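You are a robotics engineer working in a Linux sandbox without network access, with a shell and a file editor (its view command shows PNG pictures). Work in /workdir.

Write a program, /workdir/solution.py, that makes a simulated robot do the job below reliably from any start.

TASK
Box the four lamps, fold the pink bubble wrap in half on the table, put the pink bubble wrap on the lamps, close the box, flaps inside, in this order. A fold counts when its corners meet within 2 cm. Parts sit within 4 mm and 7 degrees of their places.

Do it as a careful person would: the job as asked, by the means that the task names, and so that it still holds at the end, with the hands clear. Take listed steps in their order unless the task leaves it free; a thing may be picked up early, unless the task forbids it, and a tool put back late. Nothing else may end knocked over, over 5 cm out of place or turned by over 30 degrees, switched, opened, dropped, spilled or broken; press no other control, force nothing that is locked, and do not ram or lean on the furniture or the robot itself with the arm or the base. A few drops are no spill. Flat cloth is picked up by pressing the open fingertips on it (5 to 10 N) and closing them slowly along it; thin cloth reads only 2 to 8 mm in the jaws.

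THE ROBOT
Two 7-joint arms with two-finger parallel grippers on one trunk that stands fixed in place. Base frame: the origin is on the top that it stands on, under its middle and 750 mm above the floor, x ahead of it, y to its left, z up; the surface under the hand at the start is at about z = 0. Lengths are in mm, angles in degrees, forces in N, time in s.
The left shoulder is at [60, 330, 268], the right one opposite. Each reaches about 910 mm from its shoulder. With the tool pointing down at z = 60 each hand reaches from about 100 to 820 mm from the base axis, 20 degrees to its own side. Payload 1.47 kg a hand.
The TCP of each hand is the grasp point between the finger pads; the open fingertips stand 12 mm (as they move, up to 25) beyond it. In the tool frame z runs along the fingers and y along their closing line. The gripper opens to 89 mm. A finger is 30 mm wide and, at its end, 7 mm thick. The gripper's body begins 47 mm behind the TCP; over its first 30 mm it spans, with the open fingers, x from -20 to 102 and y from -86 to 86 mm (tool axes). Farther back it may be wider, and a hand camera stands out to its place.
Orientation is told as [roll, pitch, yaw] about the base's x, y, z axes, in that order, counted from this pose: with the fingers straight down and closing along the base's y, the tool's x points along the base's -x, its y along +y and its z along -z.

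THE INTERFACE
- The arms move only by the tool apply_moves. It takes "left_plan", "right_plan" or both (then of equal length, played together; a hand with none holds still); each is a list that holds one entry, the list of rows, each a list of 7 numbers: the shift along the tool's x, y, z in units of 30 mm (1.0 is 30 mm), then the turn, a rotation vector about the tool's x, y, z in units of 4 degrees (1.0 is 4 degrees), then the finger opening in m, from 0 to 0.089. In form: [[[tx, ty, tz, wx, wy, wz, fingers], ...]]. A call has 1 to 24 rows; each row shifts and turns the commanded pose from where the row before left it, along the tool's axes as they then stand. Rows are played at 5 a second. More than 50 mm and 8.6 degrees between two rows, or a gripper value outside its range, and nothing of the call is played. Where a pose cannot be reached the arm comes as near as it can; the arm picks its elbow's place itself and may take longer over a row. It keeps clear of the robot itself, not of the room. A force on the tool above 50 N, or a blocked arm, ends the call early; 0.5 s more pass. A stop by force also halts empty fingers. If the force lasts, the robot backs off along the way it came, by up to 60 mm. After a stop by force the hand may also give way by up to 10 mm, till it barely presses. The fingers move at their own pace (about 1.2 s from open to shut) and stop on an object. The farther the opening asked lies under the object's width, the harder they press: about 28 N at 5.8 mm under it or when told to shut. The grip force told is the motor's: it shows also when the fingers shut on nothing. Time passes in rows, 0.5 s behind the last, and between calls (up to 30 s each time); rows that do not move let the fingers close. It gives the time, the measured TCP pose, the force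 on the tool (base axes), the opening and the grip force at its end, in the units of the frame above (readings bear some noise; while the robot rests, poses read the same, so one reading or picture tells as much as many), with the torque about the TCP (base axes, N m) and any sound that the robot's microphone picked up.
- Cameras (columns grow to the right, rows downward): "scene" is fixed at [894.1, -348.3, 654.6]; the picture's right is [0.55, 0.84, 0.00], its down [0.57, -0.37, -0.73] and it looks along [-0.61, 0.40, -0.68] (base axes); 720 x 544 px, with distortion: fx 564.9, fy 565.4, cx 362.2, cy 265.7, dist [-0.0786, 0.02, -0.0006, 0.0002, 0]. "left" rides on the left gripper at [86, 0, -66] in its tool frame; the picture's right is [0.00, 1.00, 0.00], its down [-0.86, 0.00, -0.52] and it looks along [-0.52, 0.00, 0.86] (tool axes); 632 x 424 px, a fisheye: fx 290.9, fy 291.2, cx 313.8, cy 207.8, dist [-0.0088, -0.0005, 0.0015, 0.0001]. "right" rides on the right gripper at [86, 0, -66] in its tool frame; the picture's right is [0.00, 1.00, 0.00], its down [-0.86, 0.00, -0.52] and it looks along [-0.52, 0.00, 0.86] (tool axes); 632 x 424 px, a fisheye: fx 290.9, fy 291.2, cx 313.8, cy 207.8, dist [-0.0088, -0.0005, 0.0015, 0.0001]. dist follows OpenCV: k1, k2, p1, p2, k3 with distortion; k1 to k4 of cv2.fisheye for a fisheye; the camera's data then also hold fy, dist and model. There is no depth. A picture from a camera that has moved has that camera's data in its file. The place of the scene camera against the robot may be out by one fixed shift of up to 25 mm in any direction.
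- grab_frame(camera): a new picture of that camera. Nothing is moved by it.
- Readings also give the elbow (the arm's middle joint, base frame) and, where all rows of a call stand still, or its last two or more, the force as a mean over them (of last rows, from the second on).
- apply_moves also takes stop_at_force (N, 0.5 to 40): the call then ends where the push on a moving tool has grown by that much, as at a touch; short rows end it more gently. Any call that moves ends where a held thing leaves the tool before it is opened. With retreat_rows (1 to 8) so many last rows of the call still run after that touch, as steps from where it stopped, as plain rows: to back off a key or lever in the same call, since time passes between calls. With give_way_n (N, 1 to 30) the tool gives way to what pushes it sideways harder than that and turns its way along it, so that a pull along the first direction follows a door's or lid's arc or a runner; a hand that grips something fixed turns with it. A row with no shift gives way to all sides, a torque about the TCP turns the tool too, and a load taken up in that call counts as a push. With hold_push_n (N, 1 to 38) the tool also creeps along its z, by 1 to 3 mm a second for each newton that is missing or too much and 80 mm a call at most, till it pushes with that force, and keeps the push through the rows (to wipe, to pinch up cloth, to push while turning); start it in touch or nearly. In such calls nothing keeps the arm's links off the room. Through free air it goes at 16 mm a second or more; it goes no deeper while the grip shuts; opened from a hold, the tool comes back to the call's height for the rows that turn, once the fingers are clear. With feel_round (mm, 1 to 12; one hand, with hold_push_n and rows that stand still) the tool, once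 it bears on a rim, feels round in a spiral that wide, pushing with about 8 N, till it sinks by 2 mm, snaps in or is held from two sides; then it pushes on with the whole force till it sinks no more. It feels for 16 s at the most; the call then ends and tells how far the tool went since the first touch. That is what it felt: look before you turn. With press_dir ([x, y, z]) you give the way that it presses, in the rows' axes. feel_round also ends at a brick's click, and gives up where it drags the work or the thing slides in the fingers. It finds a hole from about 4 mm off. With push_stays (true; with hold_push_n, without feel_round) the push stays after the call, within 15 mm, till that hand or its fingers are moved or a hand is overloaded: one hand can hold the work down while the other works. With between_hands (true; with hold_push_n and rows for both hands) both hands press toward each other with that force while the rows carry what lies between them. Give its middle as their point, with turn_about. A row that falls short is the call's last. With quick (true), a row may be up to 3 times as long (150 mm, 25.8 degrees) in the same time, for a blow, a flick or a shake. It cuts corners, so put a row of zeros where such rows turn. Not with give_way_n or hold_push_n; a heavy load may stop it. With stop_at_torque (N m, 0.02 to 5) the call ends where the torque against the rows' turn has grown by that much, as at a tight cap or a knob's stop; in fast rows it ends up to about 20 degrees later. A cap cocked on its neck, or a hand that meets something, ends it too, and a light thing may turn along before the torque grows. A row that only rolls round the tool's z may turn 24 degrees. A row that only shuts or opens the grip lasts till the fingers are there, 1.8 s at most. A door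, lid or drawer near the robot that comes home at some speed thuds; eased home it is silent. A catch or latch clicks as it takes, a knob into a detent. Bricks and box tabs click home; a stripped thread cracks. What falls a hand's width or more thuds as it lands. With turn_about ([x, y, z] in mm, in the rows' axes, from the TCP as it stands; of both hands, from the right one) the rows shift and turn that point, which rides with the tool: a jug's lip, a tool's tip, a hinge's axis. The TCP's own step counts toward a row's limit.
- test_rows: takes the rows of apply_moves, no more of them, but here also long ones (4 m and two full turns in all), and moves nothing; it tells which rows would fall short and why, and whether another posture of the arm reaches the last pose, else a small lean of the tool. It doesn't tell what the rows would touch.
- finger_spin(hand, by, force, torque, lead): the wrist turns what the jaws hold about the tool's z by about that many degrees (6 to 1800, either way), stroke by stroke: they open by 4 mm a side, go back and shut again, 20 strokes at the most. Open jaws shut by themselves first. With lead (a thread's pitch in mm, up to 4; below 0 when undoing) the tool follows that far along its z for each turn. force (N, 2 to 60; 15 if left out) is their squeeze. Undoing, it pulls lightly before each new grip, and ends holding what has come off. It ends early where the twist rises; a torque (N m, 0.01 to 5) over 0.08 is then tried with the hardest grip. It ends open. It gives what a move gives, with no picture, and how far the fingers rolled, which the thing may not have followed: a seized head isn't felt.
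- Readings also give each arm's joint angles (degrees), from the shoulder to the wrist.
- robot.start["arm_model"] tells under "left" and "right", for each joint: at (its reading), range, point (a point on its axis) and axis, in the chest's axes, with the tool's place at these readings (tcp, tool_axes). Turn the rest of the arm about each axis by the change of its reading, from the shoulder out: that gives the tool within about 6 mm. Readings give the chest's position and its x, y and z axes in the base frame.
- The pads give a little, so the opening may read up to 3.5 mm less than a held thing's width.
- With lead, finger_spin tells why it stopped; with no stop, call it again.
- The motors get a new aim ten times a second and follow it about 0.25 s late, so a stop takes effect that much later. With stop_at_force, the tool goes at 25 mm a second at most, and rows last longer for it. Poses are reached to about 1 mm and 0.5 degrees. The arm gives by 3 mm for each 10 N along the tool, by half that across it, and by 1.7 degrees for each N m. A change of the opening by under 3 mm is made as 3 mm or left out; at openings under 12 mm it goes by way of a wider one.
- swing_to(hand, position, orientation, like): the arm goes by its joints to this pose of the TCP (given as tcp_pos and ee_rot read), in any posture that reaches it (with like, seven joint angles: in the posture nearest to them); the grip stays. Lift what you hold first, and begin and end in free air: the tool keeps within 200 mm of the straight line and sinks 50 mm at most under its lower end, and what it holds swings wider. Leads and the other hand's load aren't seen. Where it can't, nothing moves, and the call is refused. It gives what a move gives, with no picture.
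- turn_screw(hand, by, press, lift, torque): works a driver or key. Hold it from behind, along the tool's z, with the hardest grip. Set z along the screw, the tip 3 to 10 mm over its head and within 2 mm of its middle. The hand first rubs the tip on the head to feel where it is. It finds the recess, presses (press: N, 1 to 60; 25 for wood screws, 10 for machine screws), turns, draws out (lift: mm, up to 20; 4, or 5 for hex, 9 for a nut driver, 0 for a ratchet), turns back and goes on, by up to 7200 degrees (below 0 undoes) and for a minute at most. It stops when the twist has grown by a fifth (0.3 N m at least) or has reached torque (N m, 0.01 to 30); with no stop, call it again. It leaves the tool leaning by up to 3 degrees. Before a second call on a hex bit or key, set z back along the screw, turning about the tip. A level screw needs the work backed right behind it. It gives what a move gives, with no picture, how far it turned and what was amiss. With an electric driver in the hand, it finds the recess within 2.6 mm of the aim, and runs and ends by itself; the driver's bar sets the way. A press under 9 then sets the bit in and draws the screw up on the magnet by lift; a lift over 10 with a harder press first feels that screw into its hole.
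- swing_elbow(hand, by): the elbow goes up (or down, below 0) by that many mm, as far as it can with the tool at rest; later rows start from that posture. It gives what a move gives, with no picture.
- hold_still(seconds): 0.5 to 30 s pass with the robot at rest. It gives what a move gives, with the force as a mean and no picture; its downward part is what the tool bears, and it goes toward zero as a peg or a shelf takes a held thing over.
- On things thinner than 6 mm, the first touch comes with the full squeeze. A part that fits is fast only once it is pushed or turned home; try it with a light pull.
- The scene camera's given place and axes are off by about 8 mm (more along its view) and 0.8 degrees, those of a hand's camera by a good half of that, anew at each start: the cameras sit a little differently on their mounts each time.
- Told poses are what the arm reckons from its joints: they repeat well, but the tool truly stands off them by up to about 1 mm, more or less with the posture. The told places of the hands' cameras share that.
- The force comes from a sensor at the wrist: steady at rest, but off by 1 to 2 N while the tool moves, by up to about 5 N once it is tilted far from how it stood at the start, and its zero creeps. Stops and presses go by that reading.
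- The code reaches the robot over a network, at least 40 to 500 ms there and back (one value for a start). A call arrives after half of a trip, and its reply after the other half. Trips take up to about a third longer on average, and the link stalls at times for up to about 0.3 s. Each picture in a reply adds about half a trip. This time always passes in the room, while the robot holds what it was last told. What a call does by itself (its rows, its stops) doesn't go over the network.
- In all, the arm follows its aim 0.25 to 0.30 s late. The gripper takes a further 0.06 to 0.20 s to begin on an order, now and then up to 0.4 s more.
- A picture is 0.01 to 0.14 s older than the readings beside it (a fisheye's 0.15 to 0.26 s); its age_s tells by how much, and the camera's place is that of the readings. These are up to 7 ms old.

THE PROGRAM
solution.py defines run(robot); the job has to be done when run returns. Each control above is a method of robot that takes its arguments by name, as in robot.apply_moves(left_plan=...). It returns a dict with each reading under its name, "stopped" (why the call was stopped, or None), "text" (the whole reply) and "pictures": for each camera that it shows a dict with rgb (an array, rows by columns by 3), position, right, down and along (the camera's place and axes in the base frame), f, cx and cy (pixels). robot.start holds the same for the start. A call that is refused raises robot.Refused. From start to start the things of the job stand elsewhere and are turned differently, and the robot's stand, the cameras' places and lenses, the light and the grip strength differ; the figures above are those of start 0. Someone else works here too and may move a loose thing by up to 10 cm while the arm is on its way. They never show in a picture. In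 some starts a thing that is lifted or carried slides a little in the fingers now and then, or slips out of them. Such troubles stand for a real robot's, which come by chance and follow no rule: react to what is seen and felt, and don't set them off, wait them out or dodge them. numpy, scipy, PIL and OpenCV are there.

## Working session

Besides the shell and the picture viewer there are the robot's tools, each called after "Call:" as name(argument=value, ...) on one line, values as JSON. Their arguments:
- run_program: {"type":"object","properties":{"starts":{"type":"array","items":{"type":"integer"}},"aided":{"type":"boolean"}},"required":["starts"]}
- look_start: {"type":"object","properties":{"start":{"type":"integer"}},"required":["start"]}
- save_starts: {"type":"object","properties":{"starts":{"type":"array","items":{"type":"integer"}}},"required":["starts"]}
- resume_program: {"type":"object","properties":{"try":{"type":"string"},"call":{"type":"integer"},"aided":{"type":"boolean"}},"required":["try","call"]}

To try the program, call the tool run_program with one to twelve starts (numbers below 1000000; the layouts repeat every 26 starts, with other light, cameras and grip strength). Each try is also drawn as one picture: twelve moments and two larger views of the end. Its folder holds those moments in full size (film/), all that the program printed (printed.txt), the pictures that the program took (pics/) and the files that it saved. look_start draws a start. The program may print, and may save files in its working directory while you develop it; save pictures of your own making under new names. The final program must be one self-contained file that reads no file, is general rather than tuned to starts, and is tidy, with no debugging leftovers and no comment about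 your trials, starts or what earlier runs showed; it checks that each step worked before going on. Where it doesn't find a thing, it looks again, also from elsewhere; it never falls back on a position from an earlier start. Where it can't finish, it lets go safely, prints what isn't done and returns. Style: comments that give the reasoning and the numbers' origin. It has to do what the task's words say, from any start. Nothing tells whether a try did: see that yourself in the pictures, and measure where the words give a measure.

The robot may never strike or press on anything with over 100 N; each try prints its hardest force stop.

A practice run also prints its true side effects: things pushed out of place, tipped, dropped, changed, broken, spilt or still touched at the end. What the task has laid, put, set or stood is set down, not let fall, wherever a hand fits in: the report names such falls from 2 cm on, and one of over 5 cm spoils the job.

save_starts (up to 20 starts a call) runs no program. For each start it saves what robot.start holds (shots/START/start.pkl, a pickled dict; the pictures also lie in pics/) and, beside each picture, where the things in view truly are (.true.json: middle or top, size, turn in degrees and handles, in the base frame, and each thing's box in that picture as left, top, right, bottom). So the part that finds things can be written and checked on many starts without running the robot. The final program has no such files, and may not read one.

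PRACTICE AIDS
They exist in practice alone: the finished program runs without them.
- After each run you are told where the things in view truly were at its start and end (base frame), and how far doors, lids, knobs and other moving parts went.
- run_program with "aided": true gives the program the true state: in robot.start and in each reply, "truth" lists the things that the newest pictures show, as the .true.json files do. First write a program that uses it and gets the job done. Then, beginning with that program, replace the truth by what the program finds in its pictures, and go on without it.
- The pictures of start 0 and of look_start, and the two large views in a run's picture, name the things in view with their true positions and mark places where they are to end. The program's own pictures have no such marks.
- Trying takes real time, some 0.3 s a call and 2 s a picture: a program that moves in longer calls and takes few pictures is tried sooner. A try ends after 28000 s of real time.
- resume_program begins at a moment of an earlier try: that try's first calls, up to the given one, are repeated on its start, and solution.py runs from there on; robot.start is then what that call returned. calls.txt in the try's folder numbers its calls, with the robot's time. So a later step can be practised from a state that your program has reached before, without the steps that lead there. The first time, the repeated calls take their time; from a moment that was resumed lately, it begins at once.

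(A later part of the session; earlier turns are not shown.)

```bash
cd /workdir; cat src/b_vision.py
```

```text
# ---------------------------------------------------------------- pictures

def chroma(rgb):
    """(log red/green, log blue/green): shade leaves it alone and a colour cast only shifts it."""
    logs = np.log(np.maximum(rgb, 0) + 2.)
    return np.stack([logs[..., 0] - logs[..., 1], logs[..., 2] - logs[..., 1]], -1)


def nearness(tint, wanted, radius):
    return np.clip(1.5 - np.linalg.norm(tint - wanted, axis=-1) / radius, 0, 1)


class Camera:
    """What is learnt about a hand camera in this run: its colour cast and how it sits on its mount.

    The colours are chromas measured in hand-camera pictures, counted from the table's wood or
    from the box's pale inside. Each colour test gives 0 (no) to 1 (yes).
    """
    PALE_FROM_WOOD = np.array([-.21, .355])

    def __init__(self):
        self.mount = np.zeros(6)  # shift (mm) and turn (degrees) from the told place, in its own axes
        self.calibrated = False
        self.wood = np.array([.2, -.47])
        self.pale = self.wood + self.PALE_FROM_WOOD

    def balance(self, view):
        """Takes the commonest woody colour in a wide view of the table for the wood."""
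        tints = chroma(cv2.blur(view.rgb, (5, 5)))[20:250:3, 120:510:3].reshape(-1, 2)
        for radius in (.25, .15, .1, .1):
            near = tints[np.linalg.norm(tints - self.wood, axis=1) < radius]
            if len(near):
                self.wood = np.median(near, 0)
        self.pale = self.wood + self.PALE_FROM_WOOD

    def table(self, rgb):
        return nearness(chroma(rgb), self.wood, .22)

    def pink(self, rgb):
        return nearness(chroma(rgb) - self.wood, (.28, .56), .25)

    def blue(self, rgb):
        """The bin's rim. The added grey mutes its shaded outer wall, which is blue only in patches."""
        return np.clip(((chroma(rgb + 12) - self.wood) @ (-1, 1) - 1) / .3, 0, 1)

    def card(self, rgb):
        return nearness(chroma(rgb), self.pale, .17)

    def outer_card(self, rgb):
        return nearness(chroma(rgb) - self.wood, (-.15, .08), .1)

    def film(self, rgb):
        """The lamps' clear wrapping, as against the wood."""
        return nearness(chroma(rgb) - self.wood, (-.235, .46), .2)

    def film_in_box(self, rgb):
        """The same as against the card, than which it is only 0.11 bluer."""
        tint = chroma(rgb) - self.pale
        bluer = tint @ (-.3, 1) / .11
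        return np.clip(2 * bluer - .5, 0, 1) * (bluer < 2.5) * (np.abs(tint[..., 0] + .03) < .14)


class View:
    """One picture of a hand camera, with the pose of the hand that took it."""

    def __init__(self, camera, picture, tcp, axes, opening):
        self.camera, self.picture = camera, picture
        self.rgb = picture['rgb'].astype(np.float32)
        self.smooth = cv2.GaussianBlur(self.rgb, (0, 0), 1.)
        self.told_place = np.array(picture['position'], float)
        self.told_axes = Rotation.from_matrix(np.column_stack([picture[k] for k in ('right', 'down', 'along')]))
        # What can be used: the lens's circle (60 degrees round its axis), less the gripper.
        self.free = np.zeros(self.rgb.shape[:2], np.uint8)
        cv2.circle(self.free, (int(picture['cx']), int(picture['cy'])), int(1.04 * picture['f']), 1, -1)
        self.free[:2] = self.free[-50:] = 0
        gap, end = opening / 2, tip(opening)
        blade = [(gap - 2, end + 1), (gap + 11, end + 1), (gap + 19, end - 30), (gap - 2, end - 45)]
        links = [(gap + 3, end - 30), (gap + 26, end - 30), (95, -47), (gap + 3, -50)]
        for side in (-1, 1):
            for part in (blade, links):
                self.hide(tcp + np.array([(x, side * y, z) for x in (-16, 16) for y, z in part]) @ axes.T)

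    @property
    def place(self):
        return self.told_place + self.told_axes.apply(self.camera.mount[:3])

    def project(self, points):
        """Pixels of points in the base frame, by OpenCV's fisheye model."""
        axes = (self.told_axes * Rotation.from_rotvec(np.radians(self.camera.mount[3:]))).as_matrix()
        x, y, z = np.moveaxis((points - self.place) @ axes, -1, 0)
        radius = np.hypot(x, y) + 1e-9
        angle = np.arctan2(radius, z)
        lens = self.picture
        scale = angle * np.polyval([*lens['dist'][::-1], 1], np.minimum(angle, 1.5) ** 2) / radius
        return np.stack([lens['cx'] + lens['f'] * scale * x, lens['cy'] + lens['fy'] * scale * y], -1)

    def hide(self, corners):
        """Leaves out what lies behind a convex body."""
        cv2.fillConvexPoly(self.free, cv2.convexHull(self.project(corners).astype(np.int32)), 0)

    def hide_colour(self, colour):
        self.free[cv2.dilate(colour(self.camera, self.smooth), np.ones((5, 5))) > .5] = 0

    @staticmethod
    def sample(image, pixels):
        """The image at any array of pixels; cv2.remap wants them as a picture of limited size."""
        flat = pixels.reshape(-1, 2).astype(np.float32)
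        rows = np.pad(flat, ((0, -len(flat) % 1024), (0, 0))).reshape(-1, 1024, 2)
        values = cv2.remap(image, rows, None, cv2.INTER_LINEAR).reshape(-1, *image.shape[2:])
        return values[:len(flat)].reshape(*pixels.shape[:-1], *image.shape[2:])

    def chart(self, points, colour):
        """For each point +1 if it shows in this colour, -1 if in another, 0 if it is hidden."""
        pixels = self.project(points)
        score = colour(self.camera, self.sample(self.smooth, pixels))
        return ((2 * score - 1) * (self.sample(self.free, pixels) > 0)).astype(np.float32)

    def share(self, points, colour):
        """Which part of the points that can be seen shows in this colour."""
        chart = self.chart(points, colour)
        return (chart > 0).sum() / max(1, (chart != 0).sum())

    def edges(self, outline, colour, reach):
        """Looks across an outline, up to `reach` pixels either way, for where the colour ends."""
        points, along, outward = outline
        pixels = self.project(points)
        tangent = self.project(points + along) - pixels
        tangent /= np.linalg.norm(tangent, axis=1, keepdims=True) + 1e-9
        normal = tangent[:, ::-1] * (-1, 1)
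        normal *= np.sign(((self.project(points + outward) - pixels) * normal).sum(1, keepdims=True))
        steps = np.arange(-reach - 4, reach + 4.1, .5)
        lines = pixels[:, None] + normal[:, None] * steps[None, :, None]
        profile = np.mean([self.sample(self.rgb, lines + tangent[:, None] * k) for k in (-1.5, -.5, .5, 1.5)], 0)
        free = self.sample(self.free, lines) > 0
        # The best step in the colour's score, over 3.5 pixels on either side, the nearer the better.
        sums = np.pad(np.cumsum(colour(self.camera, profile), 1), ((0, 0), (1, 0)))
        i, row = np.arange(8, len(steps) - 8), np.arange(len(points))
        drop = (sums[:, i - 1] - sums[:, i - 8] - sums[:, i + 9] + sums[:, i + 2]) / 7
        drop *= free[:, i - 8] & free[:, i] & free[:, i + 8]
        best = np.argmax(drop - .2 * np.abs(steps[i]) / reach, 1)
        found, index = drop[row, best] > .45, i[best]
        # The score is not linear in the pixel values, so the edge itself is put where the raw
        # colours are mixed half and half.
        for _ in range(2):
            index = np.clip(index, 8, len(steps) - 9)
            window = profile[row[:, None], index[:, None] + np.arange(-8, 9)]
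            inner, outer = window[:, :4].mean(1, keepdims=True), window[:, -4:].mean(1, keepdims=True)
            mix = ((window[:, 4:13] - outer) * (inner - outer)).sum(2) / (((inner - outer) ** 2).sum(2) + 1)
            offset = steps[index] + (np.clip(mix, -.2, 1.2).sum(1) - 4.5) / 2
            index = np.round((offset - steps[0]) * 2).astype(int)
        visible = free[:, len(steps) // 2 - 8] & free[:, len(steps) // 2 + 8]
        return Edges(found, visible, pixels + normal * offset[:, None], normal)


Edges = namedtuple('Edges', 'found visible pixels normal')


# ---------------------------------------------------------------- shapes
# A shape has parameters that begin with (x, y, yaw), with `spread`, how far each may stray from
# a guess; an outline for the fine fit; and a template, at one height, for the coarse search.
# The sizes were measured by fitting these outlines to calibrated pictures.

def trace(*lines):
    """Points, directions and outward directions along lines given as (from, to, outward, count)."""
    points, along, outward = [], [], []
    for start, end, out, count in lines:
        points.append(start + (end - start) * ((np.arange(count) + .5) / count)[:, None])
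        along += [unit(end - start)] * count
        outward += [out] * count
    return np.vstack(points), np.array(along), np.array(outward)


def rectangle(u, v, half_u, half_v, rim):
    """Template: +1 inside, -1 in a rim round it."""
    return 2. * ((abs(u) < half_u) & (abs(v) < half_v)) - ((abs(u) < half_u + rim) & (abs(v) < half_v + rim))


class Box(Frame):
    """The mailer box, 200 x 182 x 60: u runs along the lid's hinge, v from the front wall to it.

    Parameters: x, y, yaw and the angles of the lid, the -u flap and the +u flap (0 is shut).
    """
    colour, height, period, span = Camera.card, 60, 360, 320
    rest, spread, slack = (182, 180, 152), (20, 20, 5, 4, 4, 4), 1.5
    INSIDE = 98  # from the middle to the inner face of a side wall

    def on_lid(self, angle, u, r):
        """The point r from the hinge; the tuck's crease is at r = 176."""
        return self.at(u, 91 - r * cosd(angle), 62 + r * sind(angle))

    def on_flap(self, side, angle, v, r):
        return self.at(side * (100 - r * cosd(angle)), v, 58 + r * sind(angle))

    def hide_in(self, view):
        """Takes the open box out of a view: a lamp's film can hardly be told from its pale card."""
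        view.hide(self.at(*np.meshgrid((-103, 103), (-94, 94), (0, 62))).reshape(-1, 3))
        view.hide(self.at(*np.meshgrid((-103, 103), (91, 280), (52, 85))).reshape(-1, 3))
        for side, reach, z in ((-1, 179, 58), (1, 170, 95)):
            view.hide(np.array([self.at(side * u, v, h) for u, h in ((100, 58), (reach, z)) for v in (-85, 90)]))

    def covers(self, point, margin):
        return bool(self.footprint(*self.local(point), margin))

    @staticmethod
    def footprint(u, v, margin):
        body_and_lid = (abs(u) < 100 + margin) & (v > -91 - margin) & (v < 275 + margin)
        return body_and_lid | (u > -176 - margin) & (u < 167 + margin) & (abs(v - 3) < 85 + margin)

    @classmethod
    def template(cls, u, v):
        """The inside counts for nothing, since it may be filled."""
        return 2. * cls.footprint(u, v, 0) - cls.footprint(u, v, 25) - ((abs(u) < 95) & (abs(v) < 86))

    def lid_sides(self, angle):
        return [(self.on_lid(angle, side * 99.7, 8), self.on_lid(angle, side * 99.7, 170), side * self.u, 16)
                for side in (-1, 1)]

    @classmethod
    def outline(cls, pose, eye):
        box = cls(pose)
        lines = [(box.at(-95, -91, 60), box.at(95, -91, 60), -box.v, 20), *box.lid_sides(pose[3])]
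        for side, angle in ((-1, pose[4]), (1, pose[5])):
            # A flap's ends, its free edge and the sides of its slot.
            for v0, r0, v1, r1, out, count in (
                    (-82, 8, -82, 72, -box.v, 10), (87.2, 12, 87.2, 72, box.v, 10),
                    (-77, 76, 82, 76, side * box.u, 16),
                    (-35, 42.8, 42, 42.8, side * box.u, 8), (-35, 53.9, 42, 53.9, -side * box.u, 8)):
                lines.append((box.on_flap(side, angle, v0, r0), box.on_flap(side, angle, v1, r1), out, count))
        return trace(*lines)


class OpenLid(Box):
    """The box at its closing place, known by its lid alone, so that the flaps may stand anyhow."""
    period, spread = 60, (20, 20, 5, 15, 4, 4)

    @staticmethod
    def template(u, v):
        return rectangle(u, v - 185, 100, 94, 25) * (v > 91)

    @classmethod
    def outline(cls, pose, eye):
        """The lid's sides and the end of the tuck, which is 30 long and stands at 68 degrees to the lid."""
        box, bend = cls(pose), pose[3] - 68
        end = box.on_lid(pose[3], 0, 176) + 30 * (UP * sind(bend) - box.v * cosd(bend))
        return trace((end - box.u * 75, end + box.u * 75, box.v, 20), *box.lid_sides(pose[3]))


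class LoweredLid(OpenLid):
    """The same with the lid shut or ajar, known by its outer face. Perspective tells its angle."""
    colour, rest = Camera.outer_card, (8, 0, 0)

    @staticmethod
    def template(u, v):
        return rectangle(u, v, 100, 90, 25)

    @classmethod
    def outline(cls, pose, eye):
        box = cls(pose)
        ends = [(box.on_lid(pose[3], -90, r), box.on_lid(pose[3], 90, r), side * box.v, 16) for r, side in ((0, 1), (178, -1))]
        return trace(*ends, *box.lid_sides(pose[3]))


class Bin(Frame):
    """The blue bin's rim: 395 along u, 261 along v, 128 high."""
    colour, height, period, span = Camera.blue, 128, 180, 260
    rest, spread, slack = (), (20, 20, 5), 3

    def clearance(self, point):
        """How far a point on the box's side of the bin is from the rim."""
        return abs(self.local(point)[1]) - 130

    @staticmethod
    def template(u, v):
        return rectangle(u, v, 197, 130, 25) - ((abs(u) < 170) & (abs(v) < 105))

    @classmethod
    def outline(cls, pose, eye):
        rim = cls(pose)
        return trace(*[(rim.at(-150, s * 130.5, 128), rim.at(150, s * 130.5, 128), s * rim.v, 16) for s in (-1, 1)],
                     *[(rim.at(s * 197.5, -85, 128), rim.at(s * 197.5, 85, 128), s * rim.u, 16) for s in (-1, 1)])


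class FlatWrap(Frame):
    """The pink sheet lying open: 165 along u, 310 along v."""
    colour, height, period, span = Camera.pink, 3, 180, 200
    rest, spread, slack = (), (30, 30, 10), 1.5

    @staticmethod
    def template(u, v):
        return rectangle(u, v, 82, 155, 20)

    @classmethod
    def outline(cls, pose, eye):
        sheet = cls(pose)
        return trace(*[(sheet.at(s * 82.3, -148, 3), sheet.at(s * 82.3, 148, 3), s * sheet.u, 30) for s in (-1, 1)],
                     *[(sheet.at(-76, s * 154.8, 3), sheet.at(76, s * 154.8, 3), s * sheet.v, 18) for s in (-1, 1)])


class FoldedWrap(Frame):
    """The sheet folded in half: the free edges lie at -v, and at +v the fold stands as a 45 mm loop.

    Parameters: the middle of the fold, the yaw, the width near the free edges and the length.
    """
    colour, height, period, span = Camera.pink, 15, 180, 200
    rest, spread, slack = (175, 136), (30, 30, 10, 15, 20), 5

    @staticmethod
    def template(u, v):
        return rectangle(u, v + 68, 87, 69, 20)

    @classmethod
    def outline(cls, pose, eye):
        """The fold is wavy, so only its middle is used, where the fingers will take it."""
        sheet, half, end = cls(pose), pose[3] / 2, -pose[4]
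        return trace((sheet.at(-20, 0, 26), sheet.at(20, 0, 26), sheet.v, 10),
                     (sheet.at(-70, end, 5), sheet.at(70, end, 5), -sheet.v, 12),
                     *[(sheet.at(s * half, end + 22, 6), sheet.at(s * half, end + 66, 14), s * sheet.u, 12) for s in (-1, 1)])


class Lamp(Frame):
    """A wrapped lamp, lying along u: an oval bar 42 high that tapers to an edge at each end.

    Parameters: x, y, yaw, length and width as they show, and the height of its axis.
    """
    colour, height, period, span = Camera.film, 22, 180, 110
    rest, spread, slack = (152, 41, 20), (20, 20, 10, 20, 10, .01), 4
    BULGE = 5.6  # the jaws meet the highest bubbles, which stand this much beyond the mean outline

    @staticmethod
    def template(u, v):
        return rectangle(u, v, 70, 20, 14) * (abs(u) < 70)

    @classmethod
    def outline(cls, pose, eye):
        lamp, lines = cls(pose), []
        half, wide, z = pose[3] / 2, pose[4] / 2, pose[5]
        for side in (-1, 1):
            # Where the line of sight grazes the oval.
            out = unit(np.cross(lamp.u, lamp.at(0, side * wide, z) - eye))
            out *= np.sign(out @ lamp.v * side)
            v, rise = np.array([wide ** 2 * (out @ lamp.v), 18 ** 2 * out[2]]) / np.hypot(wide * (out @ lamp.v), 18 * out[2])
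            lines.append((lamp.at(18 - half, v, z + rise), lamp.at(half - 18, v, z + rise), out, 16))
            lines.append((lamp.at(side * half, -wide / 2, z + 2), lamp.at(side * half, wide / 2, z + 2), side * lamp.u, 7))
        return trace(*lines)


# ---------------------------------------------------------------- finding things

def fit(shape, views, guess, reaches=(14, 6, 4)):
    """Fits a shape to the edges in some views of one camera, and its mount too while that is unknown.

    Gives the parameters and their support: the part of the visible outline that met an edge.
    That is taken apart for the edges along u and along v, since either kind alone lets it slide.
    """
    camera, size = views[0].camera, len(guess)
    prior, spread = np.array(guess, float), np.array(shape.spread, float)
    if not camera.calibrated:
        # A hand camera is told to be off by about 4 mm and 0.5 degrees.
        camera.mount = np.zeros(6)
        prior, spread = np.r_[prior, camera.mount], np.r_[spread, 4, 4, 4, .5, .5, .5]
    now = prior

    def misses(values):
        if not camera.calibrated:
            camera.mount = values[size:]
        return np.concatenate([
            ((view.project(shape.outline(values, view.place)[0]) - seen.pixels) * seen.normal).sum(1)
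            for view, seen in zip(views, edges)])

    for reach in reaches:
        edges = [view.edges(shape.outline(now, view.place), shape.colour, reach) for view in views]
        found = np.concatenate([seen.found for seen in edges])
        for step in range(5):
            # Gauss-Newton, with weights that shut out false edges more and more.
            miss = misses(now)
            slope = np.stack([(misses(now + nudge) - miss) / .05 for nudge in np.eye(len(now)) * .05], 1)
            weight = found / (1 + (miss / max(.6 * shape.slack, reach / 2 ** step)) ** 2) ** 2
            now = now - np.linalg.solve(slope.T @ (slope * weight[:, None]) + np.diag(spread ** -2),
                                        slope.T @ (weight * miss) + (now - prior) / spread ** 2)
    met = found & (np.abs(misses(now)) < shape.slack)
    visible = np.concatenate([seen.visible for seen in edges])
    along_u = np.tile(np.abs(shape.outline(now, views[0].place)[1] @ level(now[2])) > .7, len(views))
    support = min((met & visible & kind).sum() / max(8, (visible & kind).sum()) for kind in (along_u, ~along_u))
    return now[:size], support


def candidates(shape, view, count, apart_by=40):
    """The best places for a shape's template on a chart of the table, at 4 mm and 4 degrees."""
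    grid = np.stack([*np.meshgrid(np.arange(60., 800, 4), np.arange(-860., 640, 4), indexing='ij'),
                     np.full((185, 375), float(shape.height))], -1)
    chart = view.chart(grid, shape.colour)
    x, y = np.meshgrid(*[np.arange(-(shape.span // 4), shape.span // 4 + 1) * 4.] * 2, indexing='ij')
    best, best_yaw = np.full(chart.shape, -1.), np.zeros(chart.shape)
    for yaw in np.arange(-shape.period / 2, shape.period / 2, 4):
        kernel = shape.template(x * cosd(yaw) + y * sind(yaw), y * cosd(yaw) - x * sind(yaw))
        kernel = kernel / np.where(kernel > 0, kernel[kernel > 0].sum(), -kernel[kernel < 0].sum()) / 2
        score = cv2.filter2D(chart, -1, kernel.astype(np.float32), borderType=cv2.BORDER_CONSTANT)
        best_yaw[score > best] = yaw
        best = np.maximum(best, score)
    for _ in range(count):
        peak = np.unravel_index(best.argmax(), best.shape)
        if best[peak] < .3:
            return
        yield np.array([*grid[peak][:2], best_yaw[peak], *shape.rest])
        best[np.linalg.norm(grid - grid[peak], axis=-1) < apart_by] = -1


def locate(shape, view, guess=None):
    """The shape's parameters, or None: where it was last seen if it is still there, else anywhere."""
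    if guess is not None:
        pose, support = fit(shape, [view], guess)
        if support > .45:
            return pose
    fits = [fit(shape, [view], pose) for pose in candidates(shape, view, 4)]
    pose, support = max(fits, key=lambda result: result[1], default=(None, 0))
    return pose if support > .45 else None


def find_lamps(view):
    """Every clear bar of a lamp's size (they show 131 to 168 long and 34 to 47 wide) on the table."""
    lamps = []
    fits = [fit(Lamp, [view], guess, reaches=(24, 14, 6)) for guess in candidates(Lamp, view, 12, apart_by=30)]
    for pose, support in sorted(fits, key=lambda result: -result[1]):
        sized = 115 < pose[3] < 182 and 27 < pose[4] < 54
        # A wall of the white tray looks much the same, but has not the table on both sides.
        sides = [Frame(pose).at(np.arange(-50, 51, 5), side * (pose[4] / 2 + 7), 20) for side in (-1, 1)]
        alone = all(view.share(points, Camera.table) > .3 for points in sides)
        if support > .6 and sized and alone and all(apart(pose, other) > 30 for other in lamps):
            lamps.append(pose)
    return lamps


def learn_card(view, pose):
    """Takes the card's colour from the open lid, where the picture shows it."""
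    u, r = np.meshgrid(np.arange(-80, 81, 10), np.arange(15, 120, 10))
    points = Box(pose).on_lid(pose[3], u, r)
    pixels = view.project(points[view.chart(points, Camera.card) > 0])
    if len(pixels) > 30:
        view.camera.pale = np.median(chroma(view.sample(view.smooth, pixels)), 0)


def lamp_columns(view, box):
    """For each mm across the box's inside, how much of its middle 100 mm along v is lamp."""
    u, v = np.meshgrid(np.arange(-Box.INSIDE, Box.INSIDE + 1), np.arange(-50, 51, 2))
    return (view.chart(box.at(u, v, 28), Camera.film_in_box) > 0).mean(0)
```

```bash
cd /workdir; cat src/c_arms.py
```

```text
# ---------------------------------------------------------------- moving

# A waypoint. What is None stays as it was; `rows` is the least number of rows (0.2 s each).
To = namedtuple('To', 'place axes opening rows', defaults=(None, None, None, 1))


class Arms:
    """Turns waypoints in the base frame into the robot's rows, and keeps the latest readings."""
    # Beside the work, out of the other hand's way and of its pictures.
    PARKED = {'left': np.array([250., 590., 320.]), 'right': np.array([330., -480., 300.])}
    # A swing may sink 50 mm; from here the fingertips still clear the bin (130), the highest thing.
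    SWING_HEIGHT = 210

    def __init__(self, robot):
        self.robot, self.reading = robot, robot.start
        self.models, self.chest = robot.start['arm_model'], np.array(robot.start['chest position'], float)
        self.cameras = {hand: Camera() for hand in SHOULDER}
        self.place, self.axes = {}, {}  # as last commanded
        self.opening = {hand: OPEN for hand in SHOULDER}
        for hand in SHOULDER:
            self._adopt(hand)

    def tcp(self, hand):
        return np.array(self.reading[hand + '_tcp_pos'], float)

    def tool_axes(self, hand):
        return Rotation.from_euler('xyz', self.reading[hand + '_ee_rot'], degrees=True).as_matrix() @ FINGERS_DOWN

    def width(self, hand):
        return self.reading[hand + '_grip_width']

    def squeeze(self, hand):
        return self.reading[hand + '_grasp_force']

    def _adopt(self, hand):
        self.place[hand], self.axes[hand] = self.tcp(hand), self.tool_axes(hand)

    def _call(self, control, **arguments):
        try:
            reply = getattr(self.robot, control)(**arguments)
        except self.robot.Refused as refusal:
            raise Setback(f'{control} was refused: {refusal}') from None
        if 'left_tcp_pos' in reply:
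            self.reading = reply
        return reply

    def wait(self, seconds):
        self._call('hold_still', seconds=seconds)

    def look(self, hand):
        """A picture lags its readings by up to 0.26 s, so the hand rests first."""
        self.wait(.5)
        picture = self._call('grab_frame', camera=hand)['pictures'][hand]
        return View(self.cameras[hand], picture, self.tcp(hand), self.tool_axes(hand), self.width(hand))

    def poses(self, hand, way, step=45, turn_step=8):
        """One (place, axes, opening) a row. The yaw goes the way round that the last joint allows."""
        place, axes, opening = self.place[hand], self.axes[hand], self.opening[hand]
        yaw, lean = yaw_and_lean(axes)
        last_joint = self.reading[hand + '_joint angles'][6]
        wound = azimuth(hand, place, axes) + 180 + (last_joint if hand == 'left' else -last_joint)
        yaw = wound + wrapped(yaw - wound)
        poses = []
        for to in way:
            new_place = place if to.place is None else np.asarray(to.place, float)
            new_opening = opening if to.opening is None else to.opening
            new_yaw, new_lean = yaw, lean
            if to.axes is not None:
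                new_yaw, new_lean = yaw_and_lean(to.axes)
                facing = azimuth(hand, new_place, to.axes)
                new_yaw = facing + (new_yaw - facing) % 360
            angle = abs(new_yaw - yaw) + np.degrees(norm(new_lean - lean))
            count = max(to.rows, int(np.ceil(max(norm(new_place - place) / step, angle / turn_step) - 1e-6)))
            for k in np.arange(1, count + 1) / count:
                tilt = Rotation.from_rotvec(lean + (new_lean - lean) * k).as_matrix()
                poses.append((place + (new_place - place) * k, tilt @ pointing_down(yaw + (new_yaw - yaw) * k),
                              opening + (new_opening - opening) * k))
            place, opening, yaw, lean = new_place, new_opening, new_yaw, new_lean
        return poses

    def _rows(self, hand, poses):
        place, axes, rows = self.place[hand], self.axes[hand], []
        for new_place, new_axes, opening in poses:
            spin = Rotation.from_matrix(axes.T @ new_axes).as_rotvec(degrees=True)
            row = *(axes.T @ (new_place - place) / 30), *(spin / 4), np.clip(opening, 0, OPEN) / 1000
            rows.append([float(number) for number in row])
            place, axes = new_place, new_axes
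        return rows

    def play(self, plans, **options):
        """Plays equally long lists of poses, one for each hand. True if an asked-for touch ended it."""
        for first in range(0, len(next(iter(plans.values()))), 24):
            parts = {hand: poses[first:first + 24] for hand, poses in plans.items()}
            rows = {hand + '_plan': [self._rows(hand, poses)] for hand, poses in parts.items()}
            stopped = self._call('apply_moves', **rows, **options)['stopped']
            short = False
            for hand, poses in parts.items():
                self.place[hand], self.axes[hand], self.opening[hand] = poses[-1]
                missed = norm(self.tcp(hand) - self.place[hand]) > 12
                if stopped or missed or 'hold_push_n' in options:
                    self._adopt(hand)
                short |= missed and 'hold_push_n' not in options
            if stopped and 'as was asked' in stopped:
                return True
            if stopped or short:
                raise Setback(stopped or 'a hand fell short of its aim')
        return False

    def go(self, hand, *way, step=45, turn_step=8, **options):
        return self.play({hand: self.poses(hand, way, step, turn_step)}, **options)

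    def grip(self, hand, opening):
        self.go(hand, To(opening=opening))

    def shift(self, hand, by, **options):
        return self.go(hand, To(self.place[hand] + by), **options)

    def rise(self, hand, z):
        if self.place[hand][2] < z - 1:
            self.go(hand, To(at_height(self.place[hand], z)))

    def _posture(self, hand, place, axes):
        """Joint angles for a pose with the elbow straight up (third joint at 0), far from all limits."""
        model = self.models[hand]

        def error(free):
            spin, shift = np.eye(3), np.zeros(3)
            for rest, point, axis, angle in zip(model['at'], model['point'], model['axis'], np.insert(free, 2, 0)):
                joint = turn(axis, angle - rest)
                spin, shift = spin @ joint, shift + spin @ (point - joint @ point)
            twist = Rotation.from_matrix(spin @ np.transpose(model['tool_axes']) @ axes.T).as_rotvec()
            return np.r_[spin @ model['tcp'] + shift + self.chest - place, 200 * twist]

        sign, facing = (1 if hand == 'right' else -1), azimuth(hand, place, axes)
        low, high = np.delete(model['range'], 2, 0).T
        seed = [sign * facing, 0, 115, 0, 65, sign * (180 - (yaw_and_lean(axes)[0] - facing) % 360)]
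        best = least_squares(error, np.clip(seed, low + 1, high - 1), bounds=(low, high), max_nfev=60)
        return np.insert(best.x, 2, 0)

    def swing(self, hand, place, axes):
        """To a pose in free air by the joints, which also undoes any drift of the elbow."""
        self.rise(hand, self.SWING_HEIGHT)
        place = np.asarray(place, float)
        angles = Rotation.from_matrix(axes @ FINGERS_DOWN).as_euler('xyz', degrees=True)
        reply = self._call('swing_to', hand=hand, position=place.tolist(), orientation=angles.tolist(),
                           like=self._posture(hand, place, axes).tolist())
        self.place[hand], self.axes[hand] = place, axes
        if reply['stopped'] or norm(self.tcp(hand) - place) > 12:
            self._adopt(hand)
            raise Setback(reply['stopped'] or 'a swing fell short of its aim')

    def park(self, hand):
        spot = self.PARKED[hand]
        if norm(self.place[hand] - spot) > 5:
            self.swing(hand, spot, pointing_down(azimuth(hand, spot) + 180))

    def view(self, hand, target, distance, bearing=None, tilt=0):
        """Looks at a point along a bearing (if none: back toward the shoulder), `tilt` off the vertical.

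        The camera looks 31 degrees off the fingers. Leaning the hand by 21 of them puts the
        target a little above the picture's middle, clear of the fingers.
        """
        if bearing is None:
            bearing = heading(SHOULDER[hand] - target)
        axes = leaning(bearing, -level(bearing), tilt - 21)
        sight = level(bearing) * sind(tilt) - UP * cosd(tilt)
        self.swing(hand, target - sight * distance - axes @ CAMERA_IN_TOOL, axes)
        return self.look(hand)
```

```bash
cd /workdir; sed -n 1,330p src/d_job.py
```

```text
# ---------------------------------------------------------------- the job

def lower_tip(axes, opening):
    """From the TCP to the lower fingertip's inner edge, for a hand that leans in its closing plane."""
    return axes[:, 2] * tip(opening) - axes[:, 1] * np.sign(axes[2, 1]) * opening / 2


def closing_about(point, axes, start, end, rows):
    """Waypoints that change the opening while the lower fingertip stays at a point."""
    return [To(point - lower_tip(axes, opening), axes, opening) for opening in np.linspace(start, end, rows + 1)[1:]]


def runs(flags):
    """(first, one past last) of each run of true values."""
    return np.flatnonzero(np.diff(np.r_[0, flags, 0])).reshape(-1, 2)


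class Job:
    """The steps. The box is slid to two work places, both counted from the bin beside it:

    for packing, with its lid away from the robot, where it covers neither lamps nor wrap;
    for closing, with its lid to the left, so that one hand is at its front and one behind the lid.
    """

    def __init__(self, robot):
        self.arms = Arms(robot)
        self.bin = self.box = self.wrap = None  # parameters as last seen
        self.lane = None  # y of the packing place
        self.closing = False  # whether the flaps may have been moved

    # ------------------------------------------------------------ getting ready

    def get_ready(self):
        self.arms.park('left')
        self.survey()
        self.bring_box_to_pack()
        self.box = self.calibrate('right', Box, self.box)
        self.arms.park('right')
        self.arms.cameras['left'].balance(self.arms.view('left', np.array([420., self.lane + 330, 0]), 500, 180))
        if self.see_wrap() is not FlatWrap:
            raise Setback('the wrap does not lie open')
        self.wrap = self.calibrate('left', FlatWrap, self.wrap)

    def wide_views(self, hand):
        """Views of the hand's half of the table from high up, one after the other."""
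        sign = 1 if hand == 'left' else -1
        for x, y in ((380, 170), (400, 0), (380, 340)):
            yield self.arms.view(hand, np.array([x, sign * y, 0.]), 520, 180)

    def survey(self):
        for view in self.wide_views('right'):
            view.camera.balance(view)
            if self.bin is None:
                self.bin = locate(Bin, view)
            if self.box is None:
                self.box = locate(Box, view)
            if self.bin is not None and self.box is not None:
                break
        else:
            raise Setback('the box and the bin beside it were not both seen')
        # The flap on the bin's side (167 from the box's middle, x from 418 to 587) stays 20 off the rim.
        out = Bin(self.bin).v * np.sign(Bin(self.bin).v[1])
        self.lane = self.bin[1] + max((130.5 - (x - self.bin[0]) * out[0]) / out[1] for x in (418, 587)) + 187

    def calibrate(self, hand, shape, pose):
        """Finds how a camera sits on its mount: the one mount for which views from all round agree."""
        camera = self.arms.cameras[hand]
        camera.calibrated = False
        for _ in range(2):
            views = []
            for distance, swing, tilt in ((420, 0, 0), (300, -80, 20), (270, 0, 0), (300, 80, 20)):
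                toward = at_height(pose, 0) - SHOULDER[hand]
                target = SHOULDER[hand] + unit(toward) * min(norm(toward), 560) + UP * shape.height
                view = self.arms.view(hand, target, distance, heading(-toward) + swing, tilt)
                seen = locate(shape, view, pose)
                if seen is not None:
                    # The mount's error explains 20 mm at most; beyond that the thing was moved.
                    views = views + [view] if apart(seen, pose) < 20 else [view]
                    pose = seen
            if len(views) >= 3:
                fitted, support = fit(shape, views, pose)
                if support > .65:
                    camera.calibrated = True
                    return fitted
        raise Setback(f'the views of the {hand} camera do not agree')

    # ------------------------------------------------------------ moving the box

    def spot_box(self, view):
        pose = locate(OpenLid if self.closing else Box, view, self.box)
        if pose is not None:
            self.box = pose
            learn_card(view, pose)
        return pose is not None

    def see_box(self):
        """The right camera's view from above the box."""
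        self.arms.park('left')

        def from_above():
            if self.closing:
                return self.arms.view('right', Box(self.box).at(0, 30, 50), 330, 180)
            return self.arms.view('right', at_height(self.box, 50), 300)

        before, view = self.box, from_above()
        if self.spot_box(view) and apart(before, self.box) < 40:
            return view
        if any(self.spot_box(wide) for wide in self.wide_views('right')):
            view = from_above()
            if self.spot_box(view):
                return view
        raise Setback('the open box is not to be seen')

    def bring_box_to_pack(self):
        return self.bring_box(np.array([500., self.lane, 0]), -90)

    def bring_box_to_close(self):
        return self.bring_box(np.array([480., self.lane + 130, 0]), 0)

    def bring_box(self, spot, yaw):
        """Slides the box to a place unless it is there. Gives the view that shows it there."""
        turning_spot = np.array([430., self.lane + 35, 0])  # the flaps swing clear of the bin here
        for _ in range(5):
            view = self.see_box()
            box = Box(self.box)
            if apart(box.centre, spot) < 15 and abs(box.yaw - yaw) < 5:
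                return view
            # The gripper's body, 86 to each side, must clear the bin, and the arm its own shoulder.
            wall = box.at(0, -90, 0)
            lack = max(100 - Bin(self.bin).clearance(wall), 200 - apart(wall, SHOULDER['right']))
            if lack > 0:
                self.nudge_box(unit(turning_spot + (0, 40, 0) - box.centre), lack + 30)
            elif abs(box.yaw - yaw) > 15:
                self.drag_box([(turning_spot, None), (turning_spot, yaw), (spot, yaw)])
            else:
                self.drag_box([(spot, yaw)])
        raise Setback('the box does not come to its work place')

    def nudge_box(self, direction, distance):
        """Pushes the box from inside with the shut fingers, their tips between lamps (45) and rim (60)."""
        arms, box = self.arms, Box(self.box)
        to_wall = min(85 / max(abs(direction @ box.u), 1e-3), 75 / max(abs(direction @ box.v), 1e-3))
        start = box.centre + direction * (to_wall - 25)
        arms.swing('right', start + UP * arms.SWING_HEIGHT, pointing_down(easy_yaw('right', start, box.yaw)))
        arms.go('right', To(start + UP * 120, opening=0, rows=6), To(start + UP * 73))
        arms.shift('right', direction * (25 + distance), step=12)
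        arms.go('right', To(arms.place['right'] - direction * 10), To(arms.place['right'] + UP * 100, opening=OPEN))

    def drag_box(self, stations):
        """Slides the box through (middle, yaw) stations, held by the top 13 mm of its front wall."""
        arms, box = self.arms, Box(self.box)

        def grasp(centre, yaw, z):
            return Frame([*centre[:2], yaw]).at(0, -90, z)

        def wrist_travel(flip):
            facing = azimuth('right', grasp(box.centre, box.yaw, 0))
            now = (box.yaw + flip - facing) % 360
            return max(abs(now - 180 + (0 if yaw is None else yaw - box.yaw)
                           - azimuth('right', grasp(centre, box.yaw if yaw is None else yaw, 0)) + facing)
                       for centre, yaw in [(box.centre, None), *stations])

        flip = min((0, 180), key=wrist_travel)
        arms.swing('right', grasp(box.centre, box.yaw, 230), pointing_down(box.yaw + flip))
        arms.grip('right', 40)
        if not self.spot_box(arms.look('right')) or apart(self.box, box.centre) > 25:
            return
        box = Box(self.box)
        arms.go('right', To(grasp(box.centre, box.yaw, 95), pointing_down(box.yaw + flip)))
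        if arms.go('right', To(grasp(box.centre, box.yaw, 71)), step=6, stop_at_force=8):
            return
        arms.grip('right', 0)
        way, centre, yaw = [], box.centre, box.yaw
        for next_centre, next_yaw in stations:
            next_yaw = yaw if next_yaw is None else next_yaw
            count = int(abs(next_yaw - yaw) / 6) + 1
            for k in np.arange(1, count + 1) / count:
                between = yaw + (next_yaw - yaw) * k
                way.append(To(grasp(centre + (next_centre - centre) * k, between, 71), pointing_down(between + flip)))
            centre, yaw = next_centre, next_yaw
        arms.go('right', *way, step=20)
        arms.grip('right', 24)
        arms.go('right', To(arms.place['right'] + UP * 45), To(at_height(arms.place['right'], 210), opening=OPEN))

    # ------------------------------------------------------------ the lamps

    def box_lamps(self):
        """Side by side the lamps take 186 of the 196 mm, and a finger needs 15 beside a wall.

        So the two wide ones go in first, one near each wall; the fingers then spread what is in
        the box to the walls before the next goes into the gap, the short one last.
        """
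        spread_for = None
        for _ in range(12):
            view = self.bring_box_to_pack()
            filled = lamp_columns(view, Box(self.box)) > .5
            # One to four lamps show 47, 94, 129 and 169 wide.
            packed = int(np.searchsorted((20, 68, 111, 149), filled.sum()))
            if packed == 4:
                return
            first, last = max(runs(~filled), key=lambda run: run[1] - run[0])
            shown = np.array([filled[:first].sum(), filled[last:].sum()])
            counts = np.round(shown / 43)
            gap = np.array([first, last - 1]) - Box.INSIDE + np.minimum(counts, 1) * (2, -2)
            widest_gap = (Box.INSIDE - shown - 4 * counts) * (-1, 1)
            if spread_for != packed and np.ptp(gap) < min(np.ptp(widest_gap), 100) - 4:
                self.spread(gap, widest_gap)
                spread_for = packed
                continue
            lamps = self.see_lamps(4 - packed)
            lamp = max(lamps, key=lambda pose: pose[4] if packed < 2 else pose[3])
            # The right arm reaches 700 with the fingers down.
            hand = 'right' if apart(lamp, SHOULDER['right']) < 690 else 'left'
            lamp = self.pick_lamp(hand, lamp)
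            if self.draw_out(hand, lamp):
                continue
            play = max(0, (np.ptp(gap) - lamp[4] - Lamp.BULGE) / 2 - 15.5)
            self.put_lamp(hand, lamp, gap.mean() + (play if counts[1] <= counts[0] else -play))
        raise Setback('the four lamps are not all in the box')

    def see_lamps(self, wanted):
        """The lamps outside the box and the bin; if some are missing, it looks from elsewhere."""
        most = []
        for x, y, distance in ((300, 300, 400), (400, 220, 480), (240, 380, 380), (300, 60, 480)):
            toward = np.array([x, self.lane + y, 0.]) - SHOULDER['right']
            view = self.arms.view('right', SHOULDER['right'] + unit(toward) * min(norm(toward), 600), distance)
            Box(self.box).hide_in(view)
            lamps = [pose for pose in find_lamps(view) if pose[1] > self.bin[1] + 150]
            if len(lamps) >= wanted:
                return lamps
            most = max(most, lamps, key=len)
        if not most:
            raise Setback('a lamp is not to be seen')
        return most

    @staticmethod
    def lamp_grasp_height(lamp):
        """The fingertips go below the lamp's widest part (21 high), to 13 above the table.

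        The short lamp is held higher: it goes in last, where its neighbours stop the fingers early.
        """
        return (13 if lamp[3] > 142 else 17) + tip(lamp[4] + Lamp.BULGE)

    def pick_lamp(self, hand, lamp):
        arms = self.arms
        arms.park(OTHER[hand])
        yaw = easy_yaw(hand, at_height(lamp, 0), lamp[2])
        arms.swing(hand, at_height(lamp, arms.SWING_HEIGHT), pointing_down(yaw))
        arms.go(hand, To(at_height(lamp, 135), opening=lamp[4] + 20, rows=3))
        view = arms.look(hand)
        Box(self.box).hide_in(view)
        seen, support = fit(Lamp, [view], lamp, reaches=(24, 14, 6))
        if support < .6 or abs(seen[3] - lamp[3]) > 14:
            raise Setback('the lamp is no longer where it was seen')
        lamp, width = seen, seen[4] + Lamp.BULGE
        yaw += wrapped(lamp[2] - yaw, 180)
        arms.go(hand, To(at_height(lamp, 76), pointing_down(yaw), width + 14))
        if arms.go(hand, To(at_height(lamp, self.lamp_grasp_height(lamp))), step=6, stop_at_force=6):
            raise Setback('the fingers met something beside the lamp')
        # The lamps are glass: 7 mm under their width holds with about 13 N, half the full squeeze.
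        arms.go(hand, To(opening=width + 1, rows=2), To(opening=width - 7, rows=3), To())
        for _ in range(2):
            if arms.squeeze(hand) < 7:
                arms.go(hand, To(opening=arms.opening[hand] - 3, rows=2), To())
        if arms.squeeze(hand) < 5:
            raise Setback('the fingers closed on no lamp')
        return lamp

    def draw_out(self, hand, lamp):
        """If an end of the held lamp lies under a flap, slides it out and lets go, to be seen whole."""
        arms, frame, box = self.arms, Frame(lamp), Box(self.box)
        for shift in sorted(range(-90, 91, 10), key=abs):
            # Its hidden end may be up to 15 farther than it seems.
            half = lamp[3] / 2 + (15 if shift else 0)
            if not any(box.covers(frame.at(shift + end * half, side * lamp[4] / 2, 0), 6) for end in (-1, 1) for side in (-1, 1)):
                break
        if shift:
            arms.shift(hand, frame.u * shift, step=12)
            arms.grip(hand, arms.width(hand) + 14)
            arms.rise(hand, 120)
        return bool(shift)

    def put_lamp(self, hand, lamp, u):
        arms, box, seat = self.arms, Box(self.box), self.lamp_grasp_height(lamp)
        yaw = easy_yaw(hand, box.at(u, 0, 0), box.yaw + 90)
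        arms.go(hand, To(at_height(arms.place[hand], 120), rows=3), To(box.at(u, 0, 120), pointing_down(yaw)),
                To(box.at(u, 0, seat + 68)))
        # One picture shows whether the box is still there and how the lamp sits in the fingers.
        for _ in range(3):
            view, planned = arms.look(hand), box
            offset = self.lamp_offset(hand, view, lamp, seat)
            held = np.stack(np.meshgrid((-95, 95), (-28, 28), (seat - 42, seat)), -1).reshape(-1, 3)
            view.hide(arms.tcp(hand) + held @ arms.tool_axes(hand).T)
            if not self.spot_box(view):
                raise Setback('the box is not to be seen under the lamp')
            box = Box(self.box)
            yaw += wrapped(box.yaw - planned.yaw)
            if apart(box.centre, planned.centre) < 15:
                break
            arms.go(hand, To(at_height(arms.place[hand], 135)), To(box.at(u, 0, 135), pointing_down(yaw)),
                    To(box.at(u, 0, seat + 68)))
        forward = -level(yaw)
        aim = box.at(u, 0, 0) - forward * offset
        # The long lamps have 2.5 mm to spare at each end. Where one meets the rim (it then stops
        # over 30 high), it is tried a little to either side.
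        for dodge in (0, 4, -4, 9, -9):
            spot = aim + forward * dodge
            arms.go(hand, To(at_height(arms.place[hand], seat + 66)), To(spot + UP * (seat + 66), pointing_down(yaw)))
            arms.go(hand, To(spot + UP * (seat + 4)), step=5, stop_at_force=5)
            if arms.tcp(hand)[2] < seat + 30:
                arms.grip(hand, arms.width(hand) + 7)
                arms.shift(hand, UP * 60, step=15)
                return
        raise Setback('the lamp does not go into the box')

    def lamp_offset(self, hand, view, lamp, seat):
        """How far the held lamp's middle is from the TCP along the tool's x, by the end under the camera."""
        arms = self.arms
        learn_card(view, self.box)
        x, y = np.meshgrid(np.arange(25., 125), np.arange(-12., 13, 2))
        points = arms.tcp(hand) + np.stack([x, y, np.full(x.shape, seat - 18)], -1) @ arms.tool_axes(hand).T
        film = (view.chart(points, Camera.film_in_box) > 0).mean(0)
        if film[:30].mean() < .5:
            raise Setback('the lamp is not in the fingers')
        return 27.5 + np.argmax(np.cumsum(film - .5)) - lamp[3] / 2

    def spread(self, gap, widest_gap):
        """Opens the fingers (9 thick each) in a gap, so that they push the lamps to the walls."""
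        arms, box = self.arms, Box(self.box)
        axes = pointing_down(easy_yaw('right', box.centre, box.yaw + 90))
```

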